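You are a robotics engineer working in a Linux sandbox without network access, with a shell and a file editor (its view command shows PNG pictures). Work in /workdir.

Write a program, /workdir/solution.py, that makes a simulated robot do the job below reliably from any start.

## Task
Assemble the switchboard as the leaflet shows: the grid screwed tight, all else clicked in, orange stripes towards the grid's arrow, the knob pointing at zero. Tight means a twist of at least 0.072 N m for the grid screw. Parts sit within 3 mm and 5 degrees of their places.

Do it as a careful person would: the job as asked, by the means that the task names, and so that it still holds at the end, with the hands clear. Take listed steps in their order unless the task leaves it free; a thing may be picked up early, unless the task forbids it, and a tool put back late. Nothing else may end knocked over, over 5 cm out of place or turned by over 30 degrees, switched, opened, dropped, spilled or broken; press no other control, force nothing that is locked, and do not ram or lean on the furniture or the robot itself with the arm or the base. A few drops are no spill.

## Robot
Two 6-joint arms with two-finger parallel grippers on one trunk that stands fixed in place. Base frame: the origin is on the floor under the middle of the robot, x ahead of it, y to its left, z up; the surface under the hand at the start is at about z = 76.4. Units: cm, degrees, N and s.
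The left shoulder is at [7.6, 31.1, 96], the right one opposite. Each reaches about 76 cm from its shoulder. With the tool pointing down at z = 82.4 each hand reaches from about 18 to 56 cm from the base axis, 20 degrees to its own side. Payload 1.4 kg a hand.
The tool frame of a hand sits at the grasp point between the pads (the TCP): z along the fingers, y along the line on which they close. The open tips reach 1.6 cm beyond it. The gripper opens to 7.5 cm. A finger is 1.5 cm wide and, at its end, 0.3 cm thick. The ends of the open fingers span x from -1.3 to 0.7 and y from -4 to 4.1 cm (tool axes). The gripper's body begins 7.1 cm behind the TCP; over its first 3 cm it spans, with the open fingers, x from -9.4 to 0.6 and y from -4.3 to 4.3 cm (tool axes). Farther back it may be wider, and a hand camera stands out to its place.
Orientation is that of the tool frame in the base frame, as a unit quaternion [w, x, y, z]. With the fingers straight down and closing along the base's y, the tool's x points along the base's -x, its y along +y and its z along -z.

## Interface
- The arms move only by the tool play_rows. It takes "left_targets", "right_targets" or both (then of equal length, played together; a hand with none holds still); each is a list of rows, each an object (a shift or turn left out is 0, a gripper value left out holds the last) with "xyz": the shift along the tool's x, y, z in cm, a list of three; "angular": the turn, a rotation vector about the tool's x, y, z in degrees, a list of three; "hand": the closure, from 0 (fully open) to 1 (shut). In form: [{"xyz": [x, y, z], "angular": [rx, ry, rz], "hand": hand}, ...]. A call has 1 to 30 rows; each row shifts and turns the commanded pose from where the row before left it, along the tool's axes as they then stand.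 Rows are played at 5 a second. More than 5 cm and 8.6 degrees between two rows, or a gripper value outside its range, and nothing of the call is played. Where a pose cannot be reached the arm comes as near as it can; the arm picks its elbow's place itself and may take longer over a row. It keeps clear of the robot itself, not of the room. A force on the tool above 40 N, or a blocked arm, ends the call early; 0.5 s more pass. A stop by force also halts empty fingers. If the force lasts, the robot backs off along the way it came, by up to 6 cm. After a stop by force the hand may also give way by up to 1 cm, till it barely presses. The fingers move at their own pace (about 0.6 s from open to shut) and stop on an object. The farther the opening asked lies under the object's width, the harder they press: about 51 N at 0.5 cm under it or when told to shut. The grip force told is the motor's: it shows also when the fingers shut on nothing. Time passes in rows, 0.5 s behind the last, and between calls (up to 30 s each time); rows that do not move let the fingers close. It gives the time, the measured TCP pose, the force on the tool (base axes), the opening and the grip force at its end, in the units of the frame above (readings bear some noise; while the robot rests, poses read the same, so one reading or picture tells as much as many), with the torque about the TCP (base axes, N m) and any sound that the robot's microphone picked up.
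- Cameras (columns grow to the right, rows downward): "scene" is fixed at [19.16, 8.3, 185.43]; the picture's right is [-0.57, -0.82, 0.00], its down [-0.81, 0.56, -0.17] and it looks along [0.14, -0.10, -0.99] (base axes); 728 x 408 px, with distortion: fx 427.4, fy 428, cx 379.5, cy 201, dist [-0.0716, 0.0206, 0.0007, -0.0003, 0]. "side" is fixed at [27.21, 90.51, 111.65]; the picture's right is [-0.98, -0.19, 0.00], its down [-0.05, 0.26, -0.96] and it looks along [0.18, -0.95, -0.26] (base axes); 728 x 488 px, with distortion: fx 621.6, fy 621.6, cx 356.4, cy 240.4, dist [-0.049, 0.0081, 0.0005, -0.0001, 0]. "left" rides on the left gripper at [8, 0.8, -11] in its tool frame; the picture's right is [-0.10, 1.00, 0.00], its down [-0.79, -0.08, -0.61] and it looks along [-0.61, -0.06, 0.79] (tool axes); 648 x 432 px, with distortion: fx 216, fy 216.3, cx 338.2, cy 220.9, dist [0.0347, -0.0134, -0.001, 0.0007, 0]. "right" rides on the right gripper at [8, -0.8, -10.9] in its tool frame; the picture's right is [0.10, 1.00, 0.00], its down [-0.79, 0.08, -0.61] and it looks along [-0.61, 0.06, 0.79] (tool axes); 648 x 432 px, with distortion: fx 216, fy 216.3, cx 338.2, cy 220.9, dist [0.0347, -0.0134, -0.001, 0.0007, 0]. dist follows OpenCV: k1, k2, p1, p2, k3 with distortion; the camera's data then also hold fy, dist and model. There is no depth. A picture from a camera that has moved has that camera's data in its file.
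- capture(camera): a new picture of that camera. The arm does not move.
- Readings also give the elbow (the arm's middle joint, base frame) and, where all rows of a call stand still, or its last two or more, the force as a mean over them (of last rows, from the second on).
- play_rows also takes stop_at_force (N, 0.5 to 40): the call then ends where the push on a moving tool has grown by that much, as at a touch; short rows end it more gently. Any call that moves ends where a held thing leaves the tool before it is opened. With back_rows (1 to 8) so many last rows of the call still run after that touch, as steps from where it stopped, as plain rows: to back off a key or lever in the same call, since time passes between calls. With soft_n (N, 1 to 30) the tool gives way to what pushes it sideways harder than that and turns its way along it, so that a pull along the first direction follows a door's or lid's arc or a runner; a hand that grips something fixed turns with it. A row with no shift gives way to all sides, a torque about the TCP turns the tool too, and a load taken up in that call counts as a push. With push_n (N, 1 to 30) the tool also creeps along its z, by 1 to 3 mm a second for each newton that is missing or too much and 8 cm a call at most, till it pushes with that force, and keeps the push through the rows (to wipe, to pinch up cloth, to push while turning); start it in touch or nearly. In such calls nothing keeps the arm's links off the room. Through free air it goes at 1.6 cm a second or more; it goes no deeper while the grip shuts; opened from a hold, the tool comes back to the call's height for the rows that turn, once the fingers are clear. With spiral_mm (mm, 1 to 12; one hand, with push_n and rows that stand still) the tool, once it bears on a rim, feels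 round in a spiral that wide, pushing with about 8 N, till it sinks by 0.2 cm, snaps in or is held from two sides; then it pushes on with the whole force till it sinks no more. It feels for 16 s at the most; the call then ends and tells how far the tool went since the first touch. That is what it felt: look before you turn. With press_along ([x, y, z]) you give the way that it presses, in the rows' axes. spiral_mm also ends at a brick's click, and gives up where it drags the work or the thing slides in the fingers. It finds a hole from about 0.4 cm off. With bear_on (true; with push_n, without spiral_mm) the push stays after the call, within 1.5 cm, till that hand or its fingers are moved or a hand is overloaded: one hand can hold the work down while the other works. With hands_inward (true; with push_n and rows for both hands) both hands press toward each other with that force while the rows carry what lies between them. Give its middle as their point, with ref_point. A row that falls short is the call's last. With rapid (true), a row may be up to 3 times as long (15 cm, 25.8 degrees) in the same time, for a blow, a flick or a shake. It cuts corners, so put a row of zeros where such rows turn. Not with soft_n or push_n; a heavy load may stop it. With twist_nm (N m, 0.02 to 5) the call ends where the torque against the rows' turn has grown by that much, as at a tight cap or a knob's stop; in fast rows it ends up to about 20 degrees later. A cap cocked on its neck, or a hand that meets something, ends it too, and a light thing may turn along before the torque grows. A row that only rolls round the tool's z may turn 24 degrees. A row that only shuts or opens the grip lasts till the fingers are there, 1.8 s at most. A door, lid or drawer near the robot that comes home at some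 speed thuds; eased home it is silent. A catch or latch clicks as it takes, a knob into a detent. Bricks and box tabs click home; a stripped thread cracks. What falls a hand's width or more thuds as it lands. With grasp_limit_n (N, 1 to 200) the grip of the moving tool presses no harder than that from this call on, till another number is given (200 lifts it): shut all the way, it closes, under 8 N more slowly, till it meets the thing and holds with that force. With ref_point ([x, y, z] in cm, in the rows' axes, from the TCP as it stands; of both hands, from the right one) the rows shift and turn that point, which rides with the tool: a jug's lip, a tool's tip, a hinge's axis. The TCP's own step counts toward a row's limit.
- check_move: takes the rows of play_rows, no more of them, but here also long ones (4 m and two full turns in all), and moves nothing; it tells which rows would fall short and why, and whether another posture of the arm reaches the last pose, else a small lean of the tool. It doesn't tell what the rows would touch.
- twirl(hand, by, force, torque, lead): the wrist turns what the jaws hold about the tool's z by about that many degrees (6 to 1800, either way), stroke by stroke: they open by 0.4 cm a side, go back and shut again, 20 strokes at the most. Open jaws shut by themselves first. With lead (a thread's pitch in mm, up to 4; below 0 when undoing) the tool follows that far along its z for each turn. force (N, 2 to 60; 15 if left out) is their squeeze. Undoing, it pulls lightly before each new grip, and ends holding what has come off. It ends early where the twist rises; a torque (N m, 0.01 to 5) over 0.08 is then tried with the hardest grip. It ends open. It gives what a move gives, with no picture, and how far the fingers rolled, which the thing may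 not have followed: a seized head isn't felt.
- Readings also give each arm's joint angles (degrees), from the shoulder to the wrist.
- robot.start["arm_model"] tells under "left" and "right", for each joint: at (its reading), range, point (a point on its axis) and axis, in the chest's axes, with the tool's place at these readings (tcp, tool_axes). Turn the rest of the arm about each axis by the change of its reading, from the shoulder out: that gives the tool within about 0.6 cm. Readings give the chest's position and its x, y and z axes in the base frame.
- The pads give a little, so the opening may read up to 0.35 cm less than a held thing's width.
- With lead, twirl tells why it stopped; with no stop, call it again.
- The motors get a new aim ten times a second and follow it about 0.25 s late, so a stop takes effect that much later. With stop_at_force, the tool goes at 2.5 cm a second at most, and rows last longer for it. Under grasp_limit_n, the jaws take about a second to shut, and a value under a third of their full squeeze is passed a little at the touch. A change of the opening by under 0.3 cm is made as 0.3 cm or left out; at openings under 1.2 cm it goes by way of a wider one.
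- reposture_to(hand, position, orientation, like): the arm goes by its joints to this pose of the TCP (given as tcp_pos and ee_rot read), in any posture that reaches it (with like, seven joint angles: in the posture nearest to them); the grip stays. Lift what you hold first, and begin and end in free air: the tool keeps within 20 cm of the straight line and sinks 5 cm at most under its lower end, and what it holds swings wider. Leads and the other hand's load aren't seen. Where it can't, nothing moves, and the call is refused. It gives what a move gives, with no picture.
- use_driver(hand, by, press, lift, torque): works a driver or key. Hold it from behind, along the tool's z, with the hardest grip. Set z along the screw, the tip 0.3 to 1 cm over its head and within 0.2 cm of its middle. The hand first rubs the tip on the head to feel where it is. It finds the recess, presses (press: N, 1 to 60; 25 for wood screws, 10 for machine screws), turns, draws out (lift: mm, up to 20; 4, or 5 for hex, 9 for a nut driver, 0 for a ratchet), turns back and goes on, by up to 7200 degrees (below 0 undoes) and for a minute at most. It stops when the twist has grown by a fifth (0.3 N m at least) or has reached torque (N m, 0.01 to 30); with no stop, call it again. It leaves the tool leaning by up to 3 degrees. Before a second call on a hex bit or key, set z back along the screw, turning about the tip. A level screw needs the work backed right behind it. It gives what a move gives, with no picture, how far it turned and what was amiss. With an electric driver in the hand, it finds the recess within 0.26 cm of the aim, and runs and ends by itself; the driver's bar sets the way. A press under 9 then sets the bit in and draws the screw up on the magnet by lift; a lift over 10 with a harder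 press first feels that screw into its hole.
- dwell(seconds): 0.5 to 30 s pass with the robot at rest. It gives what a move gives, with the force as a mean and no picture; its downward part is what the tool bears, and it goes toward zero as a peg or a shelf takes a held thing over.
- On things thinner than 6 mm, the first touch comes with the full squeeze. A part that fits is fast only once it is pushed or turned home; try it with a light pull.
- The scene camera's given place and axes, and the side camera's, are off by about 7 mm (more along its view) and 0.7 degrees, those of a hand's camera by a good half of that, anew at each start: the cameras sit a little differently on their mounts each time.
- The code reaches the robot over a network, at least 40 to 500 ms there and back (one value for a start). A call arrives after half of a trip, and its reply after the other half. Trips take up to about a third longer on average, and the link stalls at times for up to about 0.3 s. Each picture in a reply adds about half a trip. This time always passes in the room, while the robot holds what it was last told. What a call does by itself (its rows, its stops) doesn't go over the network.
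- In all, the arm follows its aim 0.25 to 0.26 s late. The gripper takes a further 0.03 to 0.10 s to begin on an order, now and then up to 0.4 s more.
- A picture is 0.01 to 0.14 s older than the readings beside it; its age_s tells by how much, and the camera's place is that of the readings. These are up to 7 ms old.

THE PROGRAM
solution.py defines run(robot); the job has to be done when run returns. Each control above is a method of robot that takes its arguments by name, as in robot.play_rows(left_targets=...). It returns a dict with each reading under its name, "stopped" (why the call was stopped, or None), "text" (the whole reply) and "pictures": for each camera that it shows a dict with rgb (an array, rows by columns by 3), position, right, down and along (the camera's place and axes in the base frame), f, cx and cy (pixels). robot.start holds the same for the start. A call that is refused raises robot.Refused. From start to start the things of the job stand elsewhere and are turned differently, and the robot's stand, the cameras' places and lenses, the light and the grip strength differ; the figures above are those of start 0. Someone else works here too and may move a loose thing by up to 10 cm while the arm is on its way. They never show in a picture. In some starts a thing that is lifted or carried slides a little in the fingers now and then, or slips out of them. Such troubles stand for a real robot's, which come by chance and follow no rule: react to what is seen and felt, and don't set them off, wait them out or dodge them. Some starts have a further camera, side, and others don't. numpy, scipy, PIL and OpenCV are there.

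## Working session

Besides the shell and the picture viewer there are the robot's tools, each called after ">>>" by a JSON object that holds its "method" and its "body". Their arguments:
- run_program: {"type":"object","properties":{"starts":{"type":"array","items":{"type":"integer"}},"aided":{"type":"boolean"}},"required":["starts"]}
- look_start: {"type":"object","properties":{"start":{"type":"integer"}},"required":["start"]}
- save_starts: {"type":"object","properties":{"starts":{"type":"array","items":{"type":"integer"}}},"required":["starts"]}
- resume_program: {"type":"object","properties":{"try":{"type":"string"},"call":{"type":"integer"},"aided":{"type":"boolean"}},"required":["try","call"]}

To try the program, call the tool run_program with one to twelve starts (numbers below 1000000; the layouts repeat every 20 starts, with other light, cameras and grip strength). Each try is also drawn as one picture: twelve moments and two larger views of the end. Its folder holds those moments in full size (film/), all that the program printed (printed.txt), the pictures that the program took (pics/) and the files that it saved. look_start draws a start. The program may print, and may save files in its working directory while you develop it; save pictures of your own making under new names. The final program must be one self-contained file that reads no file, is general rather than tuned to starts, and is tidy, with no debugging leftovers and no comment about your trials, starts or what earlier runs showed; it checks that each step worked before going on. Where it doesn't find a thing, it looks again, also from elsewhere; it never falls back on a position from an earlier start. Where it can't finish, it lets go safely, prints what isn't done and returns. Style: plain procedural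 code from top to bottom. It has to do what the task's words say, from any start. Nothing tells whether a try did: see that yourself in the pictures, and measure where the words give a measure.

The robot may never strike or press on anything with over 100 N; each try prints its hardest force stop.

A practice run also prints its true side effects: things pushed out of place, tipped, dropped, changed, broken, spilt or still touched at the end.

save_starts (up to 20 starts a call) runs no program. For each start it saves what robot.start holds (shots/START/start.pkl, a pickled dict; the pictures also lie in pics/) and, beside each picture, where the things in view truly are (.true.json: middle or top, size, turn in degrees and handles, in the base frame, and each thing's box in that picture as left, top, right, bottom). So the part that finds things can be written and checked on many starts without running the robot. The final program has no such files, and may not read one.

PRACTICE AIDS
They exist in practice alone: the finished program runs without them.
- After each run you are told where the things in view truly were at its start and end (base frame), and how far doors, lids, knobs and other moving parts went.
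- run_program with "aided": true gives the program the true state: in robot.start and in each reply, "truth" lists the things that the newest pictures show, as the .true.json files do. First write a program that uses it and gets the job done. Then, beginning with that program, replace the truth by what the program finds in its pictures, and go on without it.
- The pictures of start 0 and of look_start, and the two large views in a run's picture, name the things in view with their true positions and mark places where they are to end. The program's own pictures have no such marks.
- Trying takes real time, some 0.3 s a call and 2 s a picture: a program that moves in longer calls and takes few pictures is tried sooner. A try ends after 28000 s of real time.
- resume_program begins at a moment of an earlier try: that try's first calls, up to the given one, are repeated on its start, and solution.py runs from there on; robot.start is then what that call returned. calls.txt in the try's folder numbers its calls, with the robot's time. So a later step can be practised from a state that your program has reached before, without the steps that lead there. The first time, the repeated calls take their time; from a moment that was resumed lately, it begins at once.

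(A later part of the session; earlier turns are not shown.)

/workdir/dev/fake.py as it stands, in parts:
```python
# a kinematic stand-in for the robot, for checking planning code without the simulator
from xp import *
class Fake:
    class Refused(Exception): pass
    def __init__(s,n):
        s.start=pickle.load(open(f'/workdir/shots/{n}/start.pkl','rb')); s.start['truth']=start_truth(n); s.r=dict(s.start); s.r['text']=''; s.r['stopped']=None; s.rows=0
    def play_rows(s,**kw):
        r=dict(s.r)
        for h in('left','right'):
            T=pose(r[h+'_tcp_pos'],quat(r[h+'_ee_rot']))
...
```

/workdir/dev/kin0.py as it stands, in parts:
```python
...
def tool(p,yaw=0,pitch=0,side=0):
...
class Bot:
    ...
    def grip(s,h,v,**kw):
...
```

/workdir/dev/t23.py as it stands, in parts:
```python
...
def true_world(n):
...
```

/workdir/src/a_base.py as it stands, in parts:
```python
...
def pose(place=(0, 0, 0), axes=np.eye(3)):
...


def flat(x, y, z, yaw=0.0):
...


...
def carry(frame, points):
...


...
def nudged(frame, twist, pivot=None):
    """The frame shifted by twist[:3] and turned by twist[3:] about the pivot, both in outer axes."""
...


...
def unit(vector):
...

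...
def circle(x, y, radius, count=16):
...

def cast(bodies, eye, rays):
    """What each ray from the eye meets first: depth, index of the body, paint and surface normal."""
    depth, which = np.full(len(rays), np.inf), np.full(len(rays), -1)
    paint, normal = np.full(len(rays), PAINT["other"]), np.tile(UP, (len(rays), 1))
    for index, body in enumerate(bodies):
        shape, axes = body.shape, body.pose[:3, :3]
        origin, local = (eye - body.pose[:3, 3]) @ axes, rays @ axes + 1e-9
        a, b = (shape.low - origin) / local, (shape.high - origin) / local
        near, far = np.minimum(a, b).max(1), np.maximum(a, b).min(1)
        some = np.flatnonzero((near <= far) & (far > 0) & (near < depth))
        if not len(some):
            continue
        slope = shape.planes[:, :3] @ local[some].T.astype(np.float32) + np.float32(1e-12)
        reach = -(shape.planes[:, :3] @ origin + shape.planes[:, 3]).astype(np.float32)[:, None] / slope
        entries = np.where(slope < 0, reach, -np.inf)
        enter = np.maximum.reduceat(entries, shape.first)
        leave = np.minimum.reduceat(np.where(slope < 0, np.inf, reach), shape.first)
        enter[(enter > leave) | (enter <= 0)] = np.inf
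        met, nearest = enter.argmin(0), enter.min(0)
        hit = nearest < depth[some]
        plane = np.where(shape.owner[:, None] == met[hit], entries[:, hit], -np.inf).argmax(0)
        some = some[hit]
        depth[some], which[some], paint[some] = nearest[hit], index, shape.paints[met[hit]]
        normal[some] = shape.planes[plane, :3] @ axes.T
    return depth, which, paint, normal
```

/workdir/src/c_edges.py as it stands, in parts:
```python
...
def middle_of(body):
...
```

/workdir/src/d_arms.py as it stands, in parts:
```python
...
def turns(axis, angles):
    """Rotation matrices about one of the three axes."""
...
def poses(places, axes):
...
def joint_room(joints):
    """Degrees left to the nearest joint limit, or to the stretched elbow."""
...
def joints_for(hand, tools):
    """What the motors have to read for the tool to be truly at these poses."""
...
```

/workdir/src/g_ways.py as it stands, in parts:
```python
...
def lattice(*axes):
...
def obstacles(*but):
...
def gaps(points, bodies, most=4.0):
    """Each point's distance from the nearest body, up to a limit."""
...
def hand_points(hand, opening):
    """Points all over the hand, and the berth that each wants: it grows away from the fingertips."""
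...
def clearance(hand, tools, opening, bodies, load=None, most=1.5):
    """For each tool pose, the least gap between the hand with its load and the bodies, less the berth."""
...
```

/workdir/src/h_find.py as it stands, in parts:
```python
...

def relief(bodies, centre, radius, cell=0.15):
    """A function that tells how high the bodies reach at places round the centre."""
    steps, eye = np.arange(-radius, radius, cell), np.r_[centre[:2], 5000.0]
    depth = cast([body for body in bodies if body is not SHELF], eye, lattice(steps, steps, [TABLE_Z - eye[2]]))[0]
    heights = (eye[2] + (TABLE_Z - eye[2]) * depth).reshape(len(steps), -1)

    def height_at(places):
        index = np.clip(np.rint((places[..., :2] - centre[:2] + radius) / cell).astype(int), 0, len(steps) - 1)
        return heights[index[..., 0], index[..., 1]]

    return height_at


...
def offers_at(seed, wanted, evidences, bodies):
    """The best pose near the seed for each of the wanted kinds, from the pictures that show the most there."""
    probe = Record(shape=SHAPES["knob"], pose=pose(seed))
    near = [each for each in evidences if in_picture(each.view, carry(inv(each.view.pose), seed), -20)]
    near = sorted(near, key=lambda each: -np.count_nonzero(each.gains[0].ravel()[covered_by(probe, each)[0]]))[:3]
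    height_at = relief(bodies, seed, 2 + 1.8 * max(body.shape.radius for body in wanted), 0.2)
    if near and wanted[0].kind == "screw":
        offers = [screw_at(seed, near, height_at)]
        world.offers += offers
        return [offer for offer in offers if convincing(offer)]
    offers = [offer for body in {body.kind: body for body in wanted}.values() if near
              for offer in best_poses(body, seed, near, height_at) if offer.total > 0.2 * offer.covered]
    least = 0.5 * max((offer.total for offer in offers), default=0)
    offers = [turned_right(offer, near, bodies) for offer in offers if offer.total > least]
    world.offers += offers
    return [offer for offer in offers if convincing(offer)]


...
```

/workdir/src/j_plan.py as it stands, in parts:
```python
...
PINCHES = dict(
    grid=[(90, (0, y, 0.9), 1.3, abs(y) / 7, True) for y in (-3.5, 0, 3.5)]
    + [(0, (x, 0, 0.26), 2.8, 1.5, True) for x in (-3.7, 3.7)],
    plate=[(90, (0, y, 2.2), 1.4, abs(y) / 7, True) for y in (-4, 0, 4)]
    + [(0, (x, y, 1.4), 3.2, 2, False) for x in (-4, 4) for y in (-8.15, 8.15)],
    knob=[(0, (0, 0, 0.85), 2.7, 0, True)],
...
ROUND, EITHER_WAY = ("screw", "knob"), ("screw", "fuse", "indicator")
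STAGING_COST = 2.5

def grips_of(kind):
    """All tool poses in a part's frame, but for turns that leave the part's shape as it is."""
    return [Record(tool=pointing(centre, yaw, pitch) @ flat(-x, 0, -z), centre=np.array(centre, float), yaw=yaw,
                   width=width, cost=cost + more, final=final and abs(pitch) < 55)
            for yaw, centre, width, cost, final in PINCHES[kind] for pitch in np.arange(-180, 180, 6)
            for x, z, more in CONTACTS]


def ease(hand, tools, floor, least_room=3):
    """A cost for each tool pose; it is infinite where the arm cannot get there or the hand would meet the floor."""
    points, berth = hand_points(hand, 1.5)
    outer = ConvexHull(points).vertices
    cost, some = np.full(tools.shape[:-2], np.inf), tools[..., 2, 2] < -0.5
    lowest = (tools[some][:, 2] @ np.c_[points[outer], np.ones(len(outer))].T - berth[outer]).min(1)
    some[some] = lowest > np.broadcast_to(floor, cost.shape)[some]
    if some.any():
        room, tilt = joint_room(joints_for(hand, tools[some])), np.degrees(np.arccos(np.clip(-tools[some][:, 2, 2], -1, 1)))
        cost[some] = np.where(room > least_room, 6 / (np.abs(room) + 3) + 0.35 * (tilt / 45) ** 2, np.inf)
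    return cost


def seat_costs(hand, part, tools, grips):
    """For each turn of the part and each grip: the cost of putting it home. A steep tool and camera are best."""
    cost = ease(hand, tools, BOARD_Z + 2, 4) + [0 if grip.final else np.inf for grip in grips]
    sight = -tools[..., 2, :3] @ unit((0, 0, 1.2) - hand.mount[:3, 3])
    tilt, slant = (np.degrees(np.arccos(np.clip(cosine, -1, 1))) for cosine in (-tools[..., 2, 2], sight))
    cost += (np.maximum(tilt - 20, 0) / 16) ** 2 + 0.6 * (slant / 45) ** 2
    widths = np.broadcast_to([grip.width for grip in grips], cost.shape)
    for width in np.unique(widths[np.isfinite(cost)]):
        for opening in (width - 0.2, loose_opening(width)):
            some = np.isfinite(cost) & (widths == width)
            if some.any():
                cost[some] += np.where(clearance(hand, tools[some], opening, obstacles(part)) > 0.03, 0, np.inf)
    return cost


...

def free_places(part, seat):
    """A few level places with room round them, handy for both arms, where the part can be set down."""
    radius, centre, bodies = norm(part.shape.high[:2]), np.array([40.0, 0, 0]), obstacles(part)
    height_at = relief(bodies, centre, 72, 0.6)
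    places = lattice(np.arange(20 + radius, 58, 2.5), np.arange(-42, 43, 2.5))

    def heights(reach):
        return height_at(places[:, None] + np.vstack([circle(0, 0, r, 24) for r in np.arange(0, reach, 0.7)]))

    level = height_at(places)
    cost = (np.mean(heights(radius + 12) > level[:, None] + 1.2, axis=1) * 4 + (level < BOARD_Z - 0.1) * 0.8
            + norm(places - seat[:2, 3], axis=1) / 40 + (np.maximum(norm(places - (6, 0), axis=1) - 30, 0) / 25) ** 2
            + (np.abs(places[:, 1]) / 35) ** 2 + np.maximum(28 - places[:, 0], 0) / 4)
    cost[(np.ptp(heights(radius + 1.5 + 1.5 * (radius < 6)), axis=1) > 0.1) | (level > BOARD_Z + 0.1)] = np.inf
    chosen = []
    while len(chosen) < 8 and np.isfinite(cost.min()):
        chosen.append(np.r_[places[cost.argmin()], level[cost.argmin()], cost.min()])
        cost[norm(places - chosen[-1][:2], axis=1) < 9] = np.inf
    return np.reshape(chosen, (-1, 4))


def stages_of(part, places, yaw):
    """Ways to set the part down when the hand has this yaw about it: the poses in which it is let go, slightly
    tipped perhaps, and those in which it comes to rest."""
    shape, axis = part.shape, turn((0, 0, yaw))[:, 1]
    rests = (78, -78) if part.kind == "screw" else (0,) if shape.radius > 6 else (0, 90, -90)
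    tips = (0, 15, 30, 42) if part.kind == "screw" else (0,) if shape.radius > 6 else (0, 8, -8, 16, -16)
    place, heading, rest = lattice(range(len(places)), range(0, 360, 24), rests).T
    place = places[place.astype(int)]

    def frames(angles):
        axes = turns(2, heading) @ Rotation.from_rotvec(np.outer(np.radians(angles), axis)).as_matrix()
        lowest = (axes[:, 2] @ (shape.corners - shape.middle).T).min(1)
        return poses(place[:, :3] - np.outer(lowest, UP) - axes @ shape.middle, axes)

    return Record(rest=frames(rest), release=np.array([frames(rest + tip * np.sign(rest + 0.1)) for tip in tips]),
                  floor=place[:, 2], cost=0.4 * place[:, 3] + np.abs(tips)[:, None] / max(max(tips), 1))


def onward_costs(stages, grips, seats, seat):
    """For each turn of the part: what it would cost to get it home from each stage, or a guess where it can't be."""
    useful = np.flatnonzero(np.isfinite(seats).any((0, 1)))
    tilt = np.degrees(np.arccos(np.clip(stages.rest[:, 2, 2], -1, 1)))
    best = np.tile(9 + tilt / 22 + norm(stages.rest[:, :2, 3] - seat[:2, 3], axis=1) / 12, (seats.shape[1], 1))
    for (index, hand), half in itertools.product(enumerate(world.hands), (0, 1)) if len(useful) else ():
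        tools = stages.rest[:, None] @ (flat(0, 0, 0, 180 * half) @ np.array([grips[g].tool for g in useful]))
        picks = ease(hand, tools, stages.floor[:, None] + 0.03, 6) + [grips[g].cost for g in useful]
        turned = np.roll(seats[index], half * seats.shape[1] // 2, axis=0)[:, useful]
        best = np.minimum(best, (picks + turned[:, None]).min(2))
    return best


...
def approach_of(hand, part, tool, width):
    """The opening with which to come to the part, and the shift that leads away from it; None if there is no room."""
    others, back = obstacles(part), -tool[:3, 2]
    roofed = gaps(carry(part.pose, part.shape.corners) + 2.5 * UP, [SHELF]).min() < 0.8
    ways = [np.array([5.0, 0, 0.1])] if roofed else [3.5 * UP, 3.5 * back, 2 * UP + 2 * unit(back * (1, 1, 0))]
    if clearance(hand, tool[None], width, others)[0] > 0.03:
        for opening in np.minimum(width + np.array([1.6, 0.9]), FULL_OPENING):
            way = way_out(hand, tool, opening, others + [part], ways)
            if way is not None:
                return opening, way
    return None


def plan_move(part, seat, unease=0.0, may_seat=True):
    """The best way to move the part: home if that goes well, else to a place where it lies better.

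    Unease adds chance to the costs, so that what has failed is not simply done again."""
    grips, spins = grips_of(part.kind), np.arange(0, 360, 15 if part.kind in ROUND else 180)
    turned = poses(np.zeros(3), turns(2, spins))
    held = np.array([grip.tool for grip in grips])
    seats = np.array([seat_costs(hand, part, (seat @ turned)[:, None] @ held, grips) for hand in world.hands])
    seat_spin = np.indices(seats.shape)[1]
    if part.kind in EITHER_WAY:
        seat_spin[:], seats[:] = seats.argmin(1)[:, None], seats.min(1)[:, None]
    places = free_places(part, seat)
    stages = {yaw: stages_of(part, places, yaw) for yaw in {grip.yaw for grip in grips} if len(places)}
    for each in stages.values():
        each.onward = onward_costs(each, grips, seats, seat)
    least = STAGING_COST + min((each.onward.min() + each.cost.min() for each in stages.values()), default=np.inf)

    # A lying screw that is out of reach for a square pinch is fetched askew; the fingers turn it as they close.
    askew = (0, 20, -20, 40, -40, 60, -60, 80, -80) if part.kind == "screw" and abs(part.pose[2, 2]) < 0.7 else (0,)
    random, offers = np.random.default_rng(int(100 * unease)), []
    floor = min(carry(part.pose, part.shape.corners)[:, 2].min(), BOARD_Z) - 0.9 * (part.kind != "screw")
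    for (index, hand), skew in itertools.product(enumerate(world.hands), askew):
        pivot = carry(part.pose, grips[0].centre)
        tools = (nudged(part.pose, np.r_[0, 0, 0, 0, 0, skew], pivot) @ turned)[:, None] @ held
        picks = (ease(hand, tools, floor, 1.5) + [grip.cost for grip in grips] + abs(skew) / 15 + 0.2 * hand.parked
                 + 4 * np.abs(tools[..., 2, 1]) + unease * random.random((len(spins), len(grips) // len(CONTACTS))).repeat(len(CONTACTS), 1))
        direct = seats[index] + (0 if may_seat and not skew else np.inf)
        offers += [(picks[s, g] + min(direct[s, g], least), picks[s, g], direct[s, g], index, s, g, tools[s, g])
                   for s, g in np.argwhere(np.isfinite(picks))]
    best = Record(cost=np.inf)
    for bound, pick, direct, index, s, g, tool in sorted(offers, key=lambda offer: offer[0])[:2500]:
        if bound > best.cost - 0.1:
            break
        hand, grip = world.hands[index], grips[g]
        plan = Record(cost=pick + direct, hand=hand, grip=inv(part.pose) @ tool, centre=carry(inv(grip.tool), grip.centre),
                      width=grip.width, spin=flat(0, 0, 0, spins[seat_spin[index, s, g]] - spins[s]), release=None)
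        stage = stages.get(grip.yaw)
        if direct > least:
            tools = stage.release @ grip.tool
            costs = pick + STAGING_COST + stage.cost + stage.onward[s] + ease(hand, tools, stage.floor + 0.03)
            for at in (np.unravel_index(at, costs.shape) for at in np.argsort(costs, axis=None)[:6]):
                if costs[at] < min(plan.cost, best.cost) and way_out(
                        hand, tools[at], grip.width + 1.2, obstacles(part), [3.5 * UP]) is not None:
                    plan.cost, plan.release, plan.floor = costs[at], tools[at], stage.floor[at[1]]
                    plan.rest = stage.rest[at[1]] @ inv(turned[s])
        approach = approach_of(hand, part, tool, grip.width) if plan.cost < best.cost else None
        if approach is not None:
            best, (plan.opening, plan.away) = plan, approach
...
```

```bash
cd /workdir && python - <<'E'
s=open('src/h_find.py').read()
s=s.replace('''def relief(bodies, centre, radius, cell=0.15):
    """A function that tells how high the bodies reach at places round the centre."""''','''def relief(bodies, centre, radius, cell, spread=1):
    """A function that tells how high the bodies reach at places round the centre, within so many cells."""''')
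s=s.replace("cast([body for body in bodies if body is not SHELF], eye,","cast(bodies, eye,")
s=s.replace("heights = (eye[2] + (TABLE_Z - eye[2]) * depth).reshape(len(steps), -1)","heights = cv2.dilate((eye[2] + (TABLE_Z - eye[2]) * depth).reshape(len(steps), -1), np.ones((spread, spread)))")
s=s.replace("height_at = relief(bodies, seed, 2 + 1.8 * max(body.shape.radius for body in wanted), 0.2)","height_at = relief([body for body in bodies if body is not SHELF], seed,\n                       2 + 1.8 * max(body.shape.radius for body in wanted), 0.2)")
open('src/h_find.py','w').write(s)
s=open('src/j_plan.py').read()
s=s.replace('''for yaw, centre, width, cost, final in PINCHES[kind] for pitch in np.arange(-180, 180, 6)''','''for yaw, centre, width, cost, final in PINCHES[kind] for pitch in range(-180, 180, 4 if kind == "screw" else 6)''')
s=s.replace("def onward_costs(stages, grips, seats, seat):","def onward_costs(stages, grips, seats, seat, height_at):")
s=s.replace('''        turned = np.roll(seats[index]''','''        some, bulk = np.isfinite(picks), np.vstack([PALM_POINTS[::3], carry(hand.mount, CAMERA_POINTS)])
        placed = bulk @ np.swapaxes(tools[some][:, :3, :3], 1, 2) + tools[some][:, None, :3, 3]
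        picks[some] += np.where((placed[..., 2] - height_at(placed)).min(1) > 1, 0, np.inf)
        turned = np.roll(seats[index]''')
s=s.replace("        each.onward = onward_costs(each, grips, seats, seat)","        each.onward = onward_costs(each, grips, seats, seat, relief(obstacles(part), BENCH, 55, 1.0, 5))")
s=s.replace('''    radius, centre, bodies = norm(part.shape.high[:2]), np.array([40.0, 0, 0]), obstacles(part)
    height_at = relief(bodies, centre, 72, 0.6)
''','''    radius, height_at = norm(part.shape.high[:2]), relief(obstacles(part), BENCH, 60, 0.6)
''').replace("STAGING_COST = 2.5","STAGING_COST, BENCH = 2.5, np.array([40.0, 0.0, 0.0])")
s=s.replace('''askew = (0, 20, -20, 40, -40, 60, -60, 80, -80) if part.kind == "screw" and abs(part.pose[2, 2]) < 0.7 else (0,)''','''askew = range(-90, 90, 5) if part.kind == "screw" and abs(part.pose[2, 2]) < 0.96 else (0,)''')
s=s.replace('''        tools = (nudged(part.pose, np.r_[0, 0, 0, 0, 0, skew], pivot) @ turned)[:, None] @ held
''','''        frames = nudged(part.pose, np.r_[0, 0, 0, 0, 0, skew], pivot) @ turned
        level = np.argsort(np.abs(frames[:, 2, 1]))[:2 if skew else None]
        tools = frames[level, None] @ held
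''')
s=s.replace("+ abs(skew) / 15 +","+ np.sqrt(abs(skew)) / 2 +")
s=s.replace("random.random((len(spins), len(grips)","random.random((len(level), len(grips)")
s=s.replace("direct = seats[index] + (0 if","direct = seats[index, level] + (0 if")
s=s.replace("picks[s, g], direct[s, g], index, s, g, tools[s, g])","picks[s, g], direct[s, g], index, level[s], g, tools[s, g])")
s=s.replace("[:2500]:","[:4000]:")
s=s.replace("width + np.array([1.6, 0.9])","width + np.array([1.6, 0.9, 2.6])")
s=s.replace("centre=carry(inv(grip.tool), grip.centre),\n","centre=grip.centre @ turned[s, :3, :3].T,\n                      hold=inv(turned[s] @ grip.tool),")
open('src/j_plan.py','w').write(s)
E
cd dev && (python t23.py 0 1 2 3 4 5 6 7 8 9 > /tmp/a.txt & python t23.py 10 11 12 13 14 15 16 17 18 19 > /tmp/b.txt; wait; cat /tmp/a.txt /tmp/b.txt | sed -E 's/\|[a-z]{3} [lr][0-9]+>H([0-9]|1[0-9]|2[0-4]):[0-9.]+//g')
```

```text
0|14s|scr l36>H36:4.6|scr r36>H36:4.7|fus r24>(40,23)t0 l6>H6:0.8|ind r0>(41,-8)t90 r42>(40,-10)t0 l18>H18:2.0|pla r42>H42:6.2
1|17s|scr l46>(33,-6)t78 r50>H28:2.3|scr r28>H28:2.6|fus !!NONE|ind r30>(36,24)t90 l48>(35,23)t0 l0>H0:1.1
2|15s|roc r30>H30:3.0|roc l6>(38,8)t0 r18>H18:1.0|fus r30>(38,8)t0 r12>H12:1.0|ind r12>(39,9)t90 r54>H36:2.4
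3|22s|scr r40>(34,-13)t78 l42>H36:2.7|fus r18>(36,19)t90 l48>(35,18)t0 l6>H6:0.8|ind l4>(36,19)t90 r48>H42:3.9
4|21s|fus !!NONE|ind r6>(29,-8)t90 r24>(33,23)t0 l6>H6:0.9|soc r6>(31,-10)t0 l6>H6:0.8
5|21s|scr r38>(46,8)t78 r46>H32:2.2|roc r30>H30:3.1|fus r0>(36,9)t90 r54>H36:2.5|ind r8>(35,8)t0 r18>H18:0.9
6|24s|scr r42>(33,-18)t78 l50>H28:1.8|scr r40>(34,-18)t78 l50>H28:1.9|fus l30>(34,17)t90 l36>(35,18)t0 l6>H6:0.8|ind r6>(36,19)t90 r48>H42:3.9
7|17s|scr l28>H28:2.6|scr r28>H28:2.6|fus l0>(35,21)t90 l48>H42:4.0|ind r3>(38,-18)t90 r54>(38,-20)t0 r6>H6:1.5
8|21s|scr r44>(34,-28)t78 r42>H36:2.6|scr r37>(33,-28)t78 r42>H36:2.7|roc r30>H30:3.1|fus r24>(35,8)t0 r6>H6:0.9|ind r54>H36:2.7
9|17s|scr !!NONE|scr r32>H32:3.6|fus r3>(25,12)t90 l36>(40,18)t0 l6>H6:1.0|ind r30>(25,6)t0 r12>H12:1.6|pla r18>(48,-22)t0 r12>H12:1.5
10|21s|scr r36>(36,-28)t78 r42>H36:2.6|scr r38>(46,8)t78 r50>H28:1.9|roc r30>H30:3.1|fus r24>(35,8)t0 r6>H6:0.9|ind r12>(36,9)t90 r54>H36:2.4
11|22s|scr r30>(31,-16)t78 r50>H28:2.0|fus l42>(30,23)t0 l6>H6:0.7|ind r5>(31,24)t90 l48>(30,23)t0 l6>H6:0.9
12|20s|scr r41>(34,-20)t78 l50>H28:1.9|fus r0>(37,13)t90 l42>(35,13)t0 l0>H0:1.0|ind r30>(35,13)t0 r18>H18:1.8
13|17s|scr r36>H36:4.4|scr r32>H32:3.5|fus r24>(40,18)t0 l6>H6:1.0|ind r36>(25,-4)t0 r24>H24:1.4|soc r8>(26,-2)t0 l6>H6:0.9|pla r18>(48,-22)t0 r12>H12:1.5
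14|16s|fus r30>(34,17)t90 l36>(35,18)t0 l6>H6:0.8|ind r24>(36,19)t90 r48>H42:3.9
15|19s|gri l36>H36:5.4|scr r46>(33,4)t78 r46>H32:2.2|scr r42>(30,-9)t78 r46>H32:2.2|roc r30>H30:3.1|roc l6>(30,0)t0 r18>H18:0.9|roc l6>(30,0)t0 r18>H18:0.9|fus r30>(30,-2)t0 r6>H6:0.9|ind r54>H36:2.7|pla r24>(53,-37)t0 r18>H18:0.9
16|24s|scr r6>(51,-10)t78 l46>H32:2.2|scr r10>(51,-10)t78 r46>H32:2.3|fus r30>(28,3)t0 r6>H6:0.8|ind r4>(31,-26)t90 r18>(31,19)t90 r48>H42:3.2
17|16s|fus r30>(33,13)t0 l0>H0:1.0|ind r0>(34,-23)t90 r54>H36:2.7
18|16s|fus r36>(33,13)t0 l0>H0:1.0|ind r6>(31,-33)t90 r54>H36:3.4
19|22s|scr l36>(39,28)t78 l46>H32:2.2|scr r46>H32:2.2|fus r24>(30,-20)t0 r0>H0:1.0|ind !!NONE|soc r0>(31,-20)t0 r6>H6:1.2
```

```bash
cd /workdir/dev && cat > t25.py <<'E'
from t23 import *
for n,k in ((1,'fuse'),(4,'fuse'),(19,'indicator'),(9,'screw')):
    true_world(n); part=the(k)[0]; print(n,k,middle_of(part),'x',part.pose[:3,0],'z',part.pose[:3,2],'board',carry(inv(world.things[0].pose),middle_of(part)),[(t.kind,(middle_of(t)-middle_of(part)).round(1).tolist()) for t in world.things[1:] if t is not part and norm(middle_of(t)-middle_of(part))<9])
    G=grips_of(k); H=np.array([g.tool for g in G]); spins=np.arange(0,360,15 if k in ROUND else 180)
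    for hand in world.hands:
        T=(part.pose@poses(np.zeros(3),turns(2,spins)))[:,None]@H; e=ease(hand,T,75,1.5); idx=np.argwhere(np.isfinite(e)); print('  ',hand.name,len(idx))
        for s,g in idx[np.argsort(e[np.isfinite(e)])][::max(1,len(idx)//4)][:5]:
            cl=[(round(clearance(hand,T[s,g][None],G[g].width+.9,[b])[0],2),getattr(b,'kind','shelf' if b is SHELF else 'x')) for b in obstacles()]; print('      ',G[g].yaw,T[s,g][:3,2],T[s,g][:3,0],sorted(cl)[:2])
E
python t25.py | sed 's/np.float64//g'
```

```text
1 fuse [ 26.7 -20.5  78.2] x [ 0. -1.  0.] z [-1.   -0.    0.05] board [-18.3 -27.5   0.9] [('socket', [-2.1, 8.3, -0.4])]
   left 96
       90 [ 0.36  0.   -0.93] [ 0.93 -0.    0.36] [((-2.66), 'shelf'), ((0.31), 'board')]
       90 [ 0.26  0.   -0.97] [0.97 0.   0.26] [((-2.47), 'shelf'), ((0.31), 'board')]
       90 [ 0.63  0.   -0.78] [-0.78 -0.   -0.63] [((-4.24), 'shelf'), ((0.31), 'board')]
       90 [ 0.78  0.   -0.63] [-0.63  0.   -0.78] [((-2.4), 'shelf'), ((0.31), 'board')]
   right 109
       90 [-0.05  0.   -1.  ] [-1.   -0.    0.05] [((0.31), 'board'), ((0.31), 'box')]
       90 [-0.26  0.   -0.97] [-0.97 -0.    0.26] [((0.31), 'board'), ((0.31), 'box')]
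       90 [-0.45  0.   -0.89] [-0.89 -0.    0.45] [((-0.12), 'regulator'), ((0.25), 'indicator')]
       90 [-0.63  0.   -0.78] [-0.78 -0.    0.63] [((0.01), 'regulator'), ((0.07), 'indicator')]
       90 [ 0.71  0.   -0.71] [-0.71  0.   -0.71] [((-4.6), 'shelf'), ((0.31), 'board')]
4 fuse [ 19.6  -15.1   77.64] x [ 0.42 -0.91  0.  ] z [-0.91 -0.42  0.  ] board [-20.7  -22.5    0.34] [('indicator', [0.3, 7.6, 0.0]), ('knob', [6.4, -0.5, 0.5])]
   left 212
       90 [-0.  0. -1.] [-0.91 -0.42  0.  ] [((-1.46), 'shelf'), ((0.31), 'board')]
       90 [ 0.19  0.09 -0.98] [-0.89 -0.41 -0.21] [((-2.91), 'shelf'), ((0.31), 'board')]
       90 [-0.45 -0.21 -0.87] [ 0.78  0.37 -0.5 ] [((-1.58), 'shelf'), ((0.24), 'x')]
       90 [ 0.45  0.21 -0.87] [-0.78 -0.37 -0.5 ] [((-4.29), 'shelf'), ((0.31), 'board')]
   right 99
       90 [-0.09 -0.04 -0.99] [-0.9  -0.42  0.1 ] [((-0.35), 'shelf'), ((0.31), 'board')]
       90 [-0.28 -0.13 -0.95] [-0.86 -0.4   0.31] [((0.31), 'board'), ((0.31), 'box')]
       90 [ 0.19  0.09 -0.98] [-0.89 -0.41 -0.21] [((-3.07), 'shelf'), ((0.31), 'board')]
       90 [ 0.37  0.17 -0.91] [-0.83 -0.39 -0.41] [((-3.75), 'shelf'), ((0.31), 'board')]
       90 [ 0.53  0.25 -0.81] [-0.73 -0.34 -0.59] [((-4.51), 'shelf'), ((0.31), 'board')]
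19 indicator [ 19.1  -22.4   77.95] x [-0.14 -0.99  0.  ] z [-0.  0. -1.] board [-20.65 -29.6    0.65] []
   left 142
       0 [-0.06 -0.4  -0.91] [ 0.13  0.9  -0.41] [((-3.07), 'shelf'), ((-0.1), 'x')]
       0 [-0.09 -0.66 -0.74] [ 0.1   0.74 -0.67] [((-2.84), 'shelf'), ((0.31), 'board')]
       90 [ 0.58 -0.08 -0.81] [ 0.8  -0.11  0.59] [((-3.97), 'shelf'), ((0.31), 'board')]
       90 [ 0.66 -0.09 -0.74] [-0.74  0.1  -0.67] [((-4.02), 'shelf'), ((-0.34), 'x')]
       90 [ 0.31 -0.04 -0.95] [-0.94  0.13 -0.31] [((-3.18), 'shelf'), ((0.01), 'x')]
   right 281
       90 [-0.21  0.03 -0.98] [-0.97  0.14  0.21] [((0.31), 'board'), ((0.31), 'box')]
       90 [ 0.1  -0.01 -0.99] [-0.98  0.14 -0.1 ] [((-0.46), 'shelf'), ((0.31), 'board')]
       90 [-0.66  0.09 -0.74] [-0.74  0.1   0.67] [((-1.06), 'fuse'), ((-0.95), 'socket')]
       0 [ 0.06  0.4  -0.91] [0.13 0.9  0.41] [((-4.17), 'shelf'), ((0.31), 'board')]
       90 [ 0.58 -0.08 -0.81] [ 0.8  -0.11  0.59] [((-3.98), 'shelf'), ((0.31), 'board')]
9 screw [67.3 -4.6 77.2] x [-0.5   0.71 -0.5 ] z [-0.29  0.41  0.87] board [17.3 -6.6 -0.1] [('screw', [-3.8, -2.6, 0.9])]
   left 68
       0 [ 0.79 -0.25 -0.55] [-0.61 -0.36 -0.71] [((-1.28), 'x'), ((-1.22), 'board')]
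       0 [ 0.81 -0.08 -0.58] [-0.52 -0.55 -0.66] [((-1.04), 'box'), ((-0.74), 'board')]
       0 [ 0.65 -0.52 -0.56] [-0.61  0.1  -0.79] [((-1.31), 'board'), ((-1.15), 'box')]
       0 [ 0.75 -0.27 -0.6 ] [-0.66 -0.34 -0.67] [((-1.2), 'board'), ((-0.92), 'box')]
   right 301
       0 [ 0.68  0.27 -0.68] [-0.23 -0.8  -0.56] [((-0.48), 'plate'), ((-0.46), 'board')]
       0 [ 0.54  0.59 -0.6 ] [ 0.06 -0.74 -0.67] [((-0.78), 'plate'), ((-0.4), 'board')]
       0 [ 0.53  0.64 -0.56] [ 0.09 -0.7  -0.71] [((-1.38), 'board'), ((-1.29), 'x')]
       0 [ 0.81 -0.08 -0.58] [-0.52 -0.55 -0.66] [((-0.74), 'box'), ((-0.56), 'board')]
       0 [ 0.77 -0.11 -0.62] [-0.58 -0.54 -0.61] [((-0.81), 'x'), ((-0.78), 'box')]
```

```bash
cd /workdir && python - <<'E'
s=open('src/j_plan.py').read()
a=s.index('def ease('); b=s.index('def seat_costs(')
s=s[:a]+'''def ease(hand, tools, floor, height_at, least_room=3):
    """A cost for each tool pose; it is infinite where the arm cannot get there or the hand plainly meets something."""
    points, berth = hand_points(hand, 1.5)
    outer, bulk = ConvexHull(points).vertices, np.vstack([PALM_POINTS[::3], carry(hand.mount, CAMERA_POINTS)])
    cost, some = np.full(tools.shape[:-2], np.inf), tools[..., 2, 2] < -0.5
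    lowest = (tools[some][:, 2] @ np.c_[points[outer], np.ones(len(outer))].T - berth[outer]).min(1)
    some[some] = lowest > np.broadcast_to(floor, cost.shape)[some]
    tools = tools[some]
    room, tilt = joint_room(joints_for(hand, tools)), np.degrees(np.arccos(np.clip(-tools[:, 2, 2], -1, 1)))
    placed = bulk @ np.swapaxes(tools[:, :3, :3], 1, 2) + tools[:, None, :3, 3]
    fits = (room > least_room) & (placed[..., 2] > height_at(placed) + 0.6).all(1)
    cost[some] = np.where(fits, 6 / (np.abs(room) + 3) + 0.35 * (tilt / 45) ** 2, np.inf)
    return cost


'''+s[b:]
s=s.replace("def seat_costs(hand, part, tools, grips):","def seat_costs(hand, part, tools, grips, height_at):").replace("BOARD_Z + 2, 4)","BOARD_Z + 2, height_at, 4)")
s=s.replace('''        some, bulk = np.isfinite(picks), np.vstack([PALM_POINTS[::3], carry(hand.mount, CAMERA_POINTS)])
        placed = bulk @ np.swapaxes(tools[some][:, :3, :3], 1, 2) + tools[some][:, None, :3, 3]
        picks[some] += np.where((placed[..., 2] - height_at(placed)).min(1) > 1, 0, np.inf)
''','').replace("+ 0.03, 6) +","+ 0.03, height_at, 6) +")
s=s.replace('''def free_places(part, seat):''','''def free_places(part, seat, height_at):''').replace('''    radius, height_at = norm(part.shape.high[:2]), relief(obstacles(part), BENCH, 60, 0.6)
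''','''    radius = norm(part.shape.high[:2])
''')
s=s.replace('''    seats = np.array([seat_costs(hand, part, (seat @ turned)[:, None] @ held, grips) for hand in world.hands])
''','''    heights, wide_heights = relief(obstacles(part), BENCH, 60, 0.6), relief(obstacles(part), BENCH, 60, 1.0, 5)
    seats = np.array([seat_costs(hand, part, (seat @ turned)[:, None] @ held, grips, heights) for hand in world.hands])
''').replace("free_places(part, seat)\n","free_places(part, seat, heights)\n").replace("relief(obstacles(part), BENCH, 55, 1.0, 5))","wide_heights)")
s=s.replace("ease(hand, tools, floor, 1.5)","ease(hand, tools, floor, heights, 1.5)").replace("ease(hand, tools, stage.floor + 0.03)","ease(hand, tools, stage.floor + 0.03, wide_heights)")
s=s.replace('''    roofed = gaps(carry(part.pose, part.shape.corners) + 2.5 * UP, [SHELF]).min() < 0.8
    ways = [np.array([5.0, 0, 0.1])] if roofed else [3.5 * UP, 3.5 * back, 2 * UP + 2 * unit(back * (1, 1, 0))]
''','''    sideways, corners = unit(np.cross(tool[:3, 1], UP)), carry(part.pose, part.shape.corners)
    sideways *= np.sign(sideways[0])
    ways = [3.5 * UP, 3.5 * back, 2 * UP + 2 * unit(back * (1, 1, 0)), 4 * sideways + 1.5 * UP, 5.5 * sideways + 0.1 * UP]
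    least = min(0.9, gaps(corners, [SHELF]).min() - 0.12)
    ways = [way for way in ways if min(gaps(corners + shift, [SHELF]).min() for shift in (way / 3, way, way + 3 * UP)) > least]
''')
open('src/j_plan.py','w').write(s)
E
cd dev && (python t23.py 1 4 15 > /tmp/a.txt & python t23.py 9 19 0 > /tmp/b.txt; wait; cat /tmp/a.txt /tmp/b.txt | sed -E 's/\|[a-z]{3} [lr][0-9]+>H([0-9]|1[0-9]|2[0-4]):[0-9.]+//g')
```

```text
1|19s|scr l46>(33,-6)t78 r50>H28:2.3|scr r28>H28:2.6|fus !!NONE|ind r30>(36,24)t90 l48>(35,23)t0 l0>H0:1.1
4|17s|fus l12>(30,21)t90 l48>H42:4.2|ind r18>(30,-10)t0 r0>H0:1.1|soc r6>(31,-10)t0 l6>H6:0.8
15|18s|gri l36>H36:5.4|scr r46>(33,4)t78 r46>H32:2.2|scr r42>(30,-9)t78 r46>H32:2.2|roc r30>H30:3.1|roc l6>(30,0)t0 r18>H18:0.9|roc l6>(30,0)t0 r18>H18:0.9|fus r30>(30,-2)t0 r6>H6:0.9|ind r54>H36:2.7|pla r24>(53,-37)t0 r18>H18:0.9
9|15s|scr !!NONE|scr r32>H32:3.6|fus r3>(25,12)t90 l36>(40,18)t0 l6>H6:1.0|ind r36>(25,6)t0 r12>H12:1.6|pla r36>H36:5.6
19|19s|scr l36>(39,28)t78 l46>H32:2.2|scr r46>H32:2.2|fus r24>(30,-20)t0 r0>H0:1.0|ind !!NONE|soc r0>(31,-20)t0 r6>H6:1.2
0|14s|scr l36>H36:4.6|scr r36>H36:4.7|fus r24>(40,23)t0 l6>H6:0.8|ind r18>(25,-10)t0 l12>H12:1.8|pla r36>H36:4.6
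```

```bash
cd /workdir/dev && cat > t25.py <<'E'
from t23 import *
import collections
A=env.approach_of; W=env.way_out; C=collections.Counter()
def a2(*a):
    r=A(*a); C['app',r is not None, round(float(clearance(a[0],a[2][None],a[3],obstacles(a[1]))[0]),1)>0]+=1; return r
def w2(hand,tool,opening,bodies,ways):
    r=W(hand,tool,opening,bodies,ways); C['way',len(ways),r is not None]+=1
    if r is None and len(ways)>1 and C['way',len(ways),False]%40==1:
        for way in ways[:2]:
            tools = poses(tool[:3, 3] + np.vstack([np.outer((0, 0.15, 0.4, 0.7, 1), way), way + UP]), tool[:3, :3]); print('    ',hand.name,tool[:3,2],opening,joint_room(joints_for(hand,tools)),clearance(hand,tools,opening,bodies),joints_for(hand,tool))
    return r
env.approach_of=a2; env.way_out=w2
for n,k in ((1,'fuse'),(19,'indicator'),(9,'screw')):
    true_world(n); part=the(k)[0]; C.clear(); p=plan_move(part,the('box')[0].pose@flat(-3.9,0,3.3)); print(n,k,p is not None,dict(C))
E
python t25.py | cut -c1-220 | head -40
```

```text
1 fuse False {}
19 indicator False {}
9 screw False {('app', False, False): 40, ('way', 1, True): 5}
```

```bash
cd /workdir/dev && cat > t25.py <<'E'
from t23 import *
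A=env.approach_of
def a2(*a):
    r=A(*a); cl=[(round(float(clearance(a[0],a[2][None],a[3],[b])[0]),2),getattr(b,'kind','x')) for b in obstacles(a[1])]
    if min(cl)[0]>-.35: print('   ',a[2][:3,2],a[2][:3,3],a[3],sorted(cl)[:3])
    return r
env.approach_of=a2
for n,k in ((1,'fuse'),(19,'indicator'),(9,'screw')):
    true_world(n); part=the(k)[0]; seat=the('box')[0].pose@flat(-3.9,0,3.3); print(free_places(part,seat,relief(obstacles(part), BENCH, 60, 0.6))[:3]); p=plan_move(part,seat)
E
python t25.py | cut -c1-220 | head -40
```

```text
[]
[]
[[ 45.57 -12.    77.3    1.13]
 [ 28.07  -2.    76.4    1.34]
 [ 28.07   8.    76.4    1.4 ]]
    [ 0.7  -0.29 -0.65] [66.29 -3.91 78.69] 0.8 [(-0.22, 'board'), (-0.22, 'box'), (0.31, 'driver')]
    [ 0.75  0.05 -0.66] [66.37 -4.34 78.49] 0.8 [(-0.25, 'board'), (-0.04, 'plate'), (0.31, 'box')]
    [ 0.75  0.05 -0.66] [66.19 -4.32 78.7 ] 0.8 [(-0.32, 'board'), (0.16, 'plate'), (0.31, 'box')]
    [ 0.75  0.05 -0.66] [66.39 -4.14 78.75] 0.8 [(-0.12, 'board'), (0.22, 'plate'), (0.31, 'box')]
    [ 0.65  0.16 -0.75] [66.46 -4.44 78.57] 0.8 [(-0.22, 'board'), (0.31, 'box'), (0.31, 'driver')]
    [ 0.65  0.16 -0.75] [66.3  -4.45 78.8 ] 0.8 [(-0.26, 'board'), (0.31, 'box'), (0.31, 'driver')]
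    [ 0.75  0.05 -0.66] [66.3  -4.07 78.95] 0.8 [(-0.06, 'board'), (0.31, 'box'), (0.31, 'driver')]
    [ 0.54  0.42 -0.73] [66.55 -4.72 78.56] 0.8 [(-0.2, 'board'), (0.31, 'box'), (0.31, 'driver')]
    [ 0.65  0.16 -0.75] [66.47 -4.22 78.81] 0.8 [(-0.22, 'board'), (0.31, 'box'), (0.31, 'driver')]
    [ 0.54  0.42 -0.73] [66.49 -4.53 78.82] 0.8 [(-0.23, 'board'), (0.31, 'box'), (0.31, 'driver')]
    [ 0.67  0.22 -0.71] [66.44 -4.51 78.54] 0.8 [(-0.21, 'board'), (0.31, 'box'), (0.31, 'driver')]
    [ 0.54  0.42 -0.73] [66.41 -4.79 78.78] 0.8 [(-0.27, 'board'), (0.23, 'plate'), (0.31, 'box')]
    [ 0.53  0.36 -0.77] [66.56 -4.65 78.59] 0.8 [(-0.21, 'board'), (0.31, 'box'), (0.31, 'driver')]
    [ 0.67  0.22 -0.71] [66.43 -4.29 78.79] 0.8 [(-0.2, 'board'), (0.31, 'box'), (0.31, 'driver')]
    [ 0.67  0.22 -0.71] [66.27 -4.53 78.76] 0.8 [(-0.28, 'board'), (0.31, 'box'), (0.31, 'driver')]
    [ 0.53  0.36 -0.77] [66.42 -4.71 78.82] 0.8 [(-0.24, 'board'), (0.31, 'box'), (0.31, 'driver')]
    [ 0.65  0.16 -0.75] [66.38 -4.15 79.02] 0.8 [(-0.04, 'board'), (0.31, 'box'), (0.31, 'driver')]
    [ 0.53  0.36 -0.77] [66.51 -4.44 78.84] 0.8 [(-0.22, 'board'), (0.31, 'box'), (0.31, 'driver')]
    [ 0.54  0.42 -0.73] [66.39 -4.51 79.03] 0.8 [(-0.03, 'board'), (0.31, 'box'), (0.31, 'driver')]
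    [ 0.68  0.27 -0.68] [66.28 -4.33 78.97] 0.8 [(-0.05, 'board'), (0.01, 'plate'), (0.31, 'box')]
    [ 0.67  0.22 -0.71] [66.33 -4.24 79.  ] 0.8 [(-0.05, 'board'), (0.31, 'box'), (0.31, 'driver')]
    [ 0.53  0.36 -0.77] [66.42 -4.41 79.05] 0.8 [(-0.03, 'board'), (0.31, 'box'), (0.31, 'driver')]
    [ 0.33  0.64 -0.7 ] [66.58 -4.86 79.03] 0.8 [(-0.28, 'plate'), (-0.02, 'board'), (0.31, 'box')]
```

```bash
cd /workdir && python - <<'E'
s=open('src/j_plan.py').read()
s=s.replace("tips = (0, 15, 30, 42) if","tips = (0, 20, -20, 42, -42) if")
a=s.index('def free_places('); b=s.index('def stages_of(')
s=s[:a]+'''def free_places(part, seat, height_at):
    """A few level places with room round them, handy for both arms, where the part can be set down: x, y, z, cost."""
    radius = norm(part.shape.high[:2])
    places = lattice(np.arange(20 + radius, 58, 1.5), np.arange(-42, 43, 1.5))
    level, reaches = height_at(places), np.arange(0, radius + 12, 0.7)
    rises = height_at(places[:, None, None] + np.array([circle(0, 0, reach, 24) for reach in reaches])) - level[:, None, None]
    uneven, crowded = (np.abs(rises) > 0.1).mean(2), (rises > 1.2).mean(2)
    cost = (6 * uneven[:, reaches < radius + 3.5].mean(1) + 4 * crowded.mean(1) + 0.8 * (level < BOARD_Z - 0.1)
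            + norm(places - seat[:2, 3], axis=1) / 40 + (np.maximum(norm(places - (6, 0), axis=1) - 30, 0) / 25) ** 2
            + (places[:, 1] / 35) ** 2 + np.maximum(28 - places[:, 0], 0) / 4)
    cost[uneven[:, reaches < radius + 1.3].any(1) | (level > BOARD_Z + 0.1)] = np.inf
    chosen = []
    while len(chosen) < 8 and np.isfinite(cost.min()):
        chosen.append(np.r_[places[cost.argmin()], level[cost.argmin()], cost.min()])
        cost[norm(places - chosen[-1][:2], axis=1) < 8] = np.inf
    return np.reshape(chosen, (-1, 4))


'''+s[b:]
s=s.replace("range(-90, 90, 5)","range(-110, 115, 5)")
open('src/j_plan.py','w').write(s)
E
cd dev && (python t23.py 1 7 > /tmp/a.txt & python t23.py 9 19 > /tmp/b.txt; wait; cat /tmp/a.txt /tmp/b.txt | sed -E 's/\|[a-z]{3} [lr][0-9]+>H([0-9]|1[0-9]|2[0-4]):[0-9.]+//g')
```

```text
1|21s|scr l46>(34,-8)t78 r50>H28:2.3|scr r28>H28:2.6|fus r9>(36,-10)t90 l48>(35,22)t0 l6>H6:0.7|ind r30>(35,-18)t0 r6>H6:1.5
7|19s|scr l28>H28:2.6|scr r28>H28:2.6|fus l0>(35,21)t90 l48>H42:4.0|ind r3>(34,-27)t90 l48>(35,22)t0 l0>H0:1.1
9|19s|scr r46>(38,-11)t78 l50>H28:1.8|scr r32>H32:3.6|fus r15>(40,19)t90 l48>(39,18)t0 l6>H6:1.0|ind r36>(39,-20)t0 r18>H18:1.4|pla r36>H36:5.6
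19|22s|scr l36>(39,21)t78 l50>H28:2.0|scr r46>H32:2.2|fus r24>(29,-15)t0 r0>H0:1.0|ind !!NONE|soc r0>(29,-16)t0 l18>H18:1.0
```

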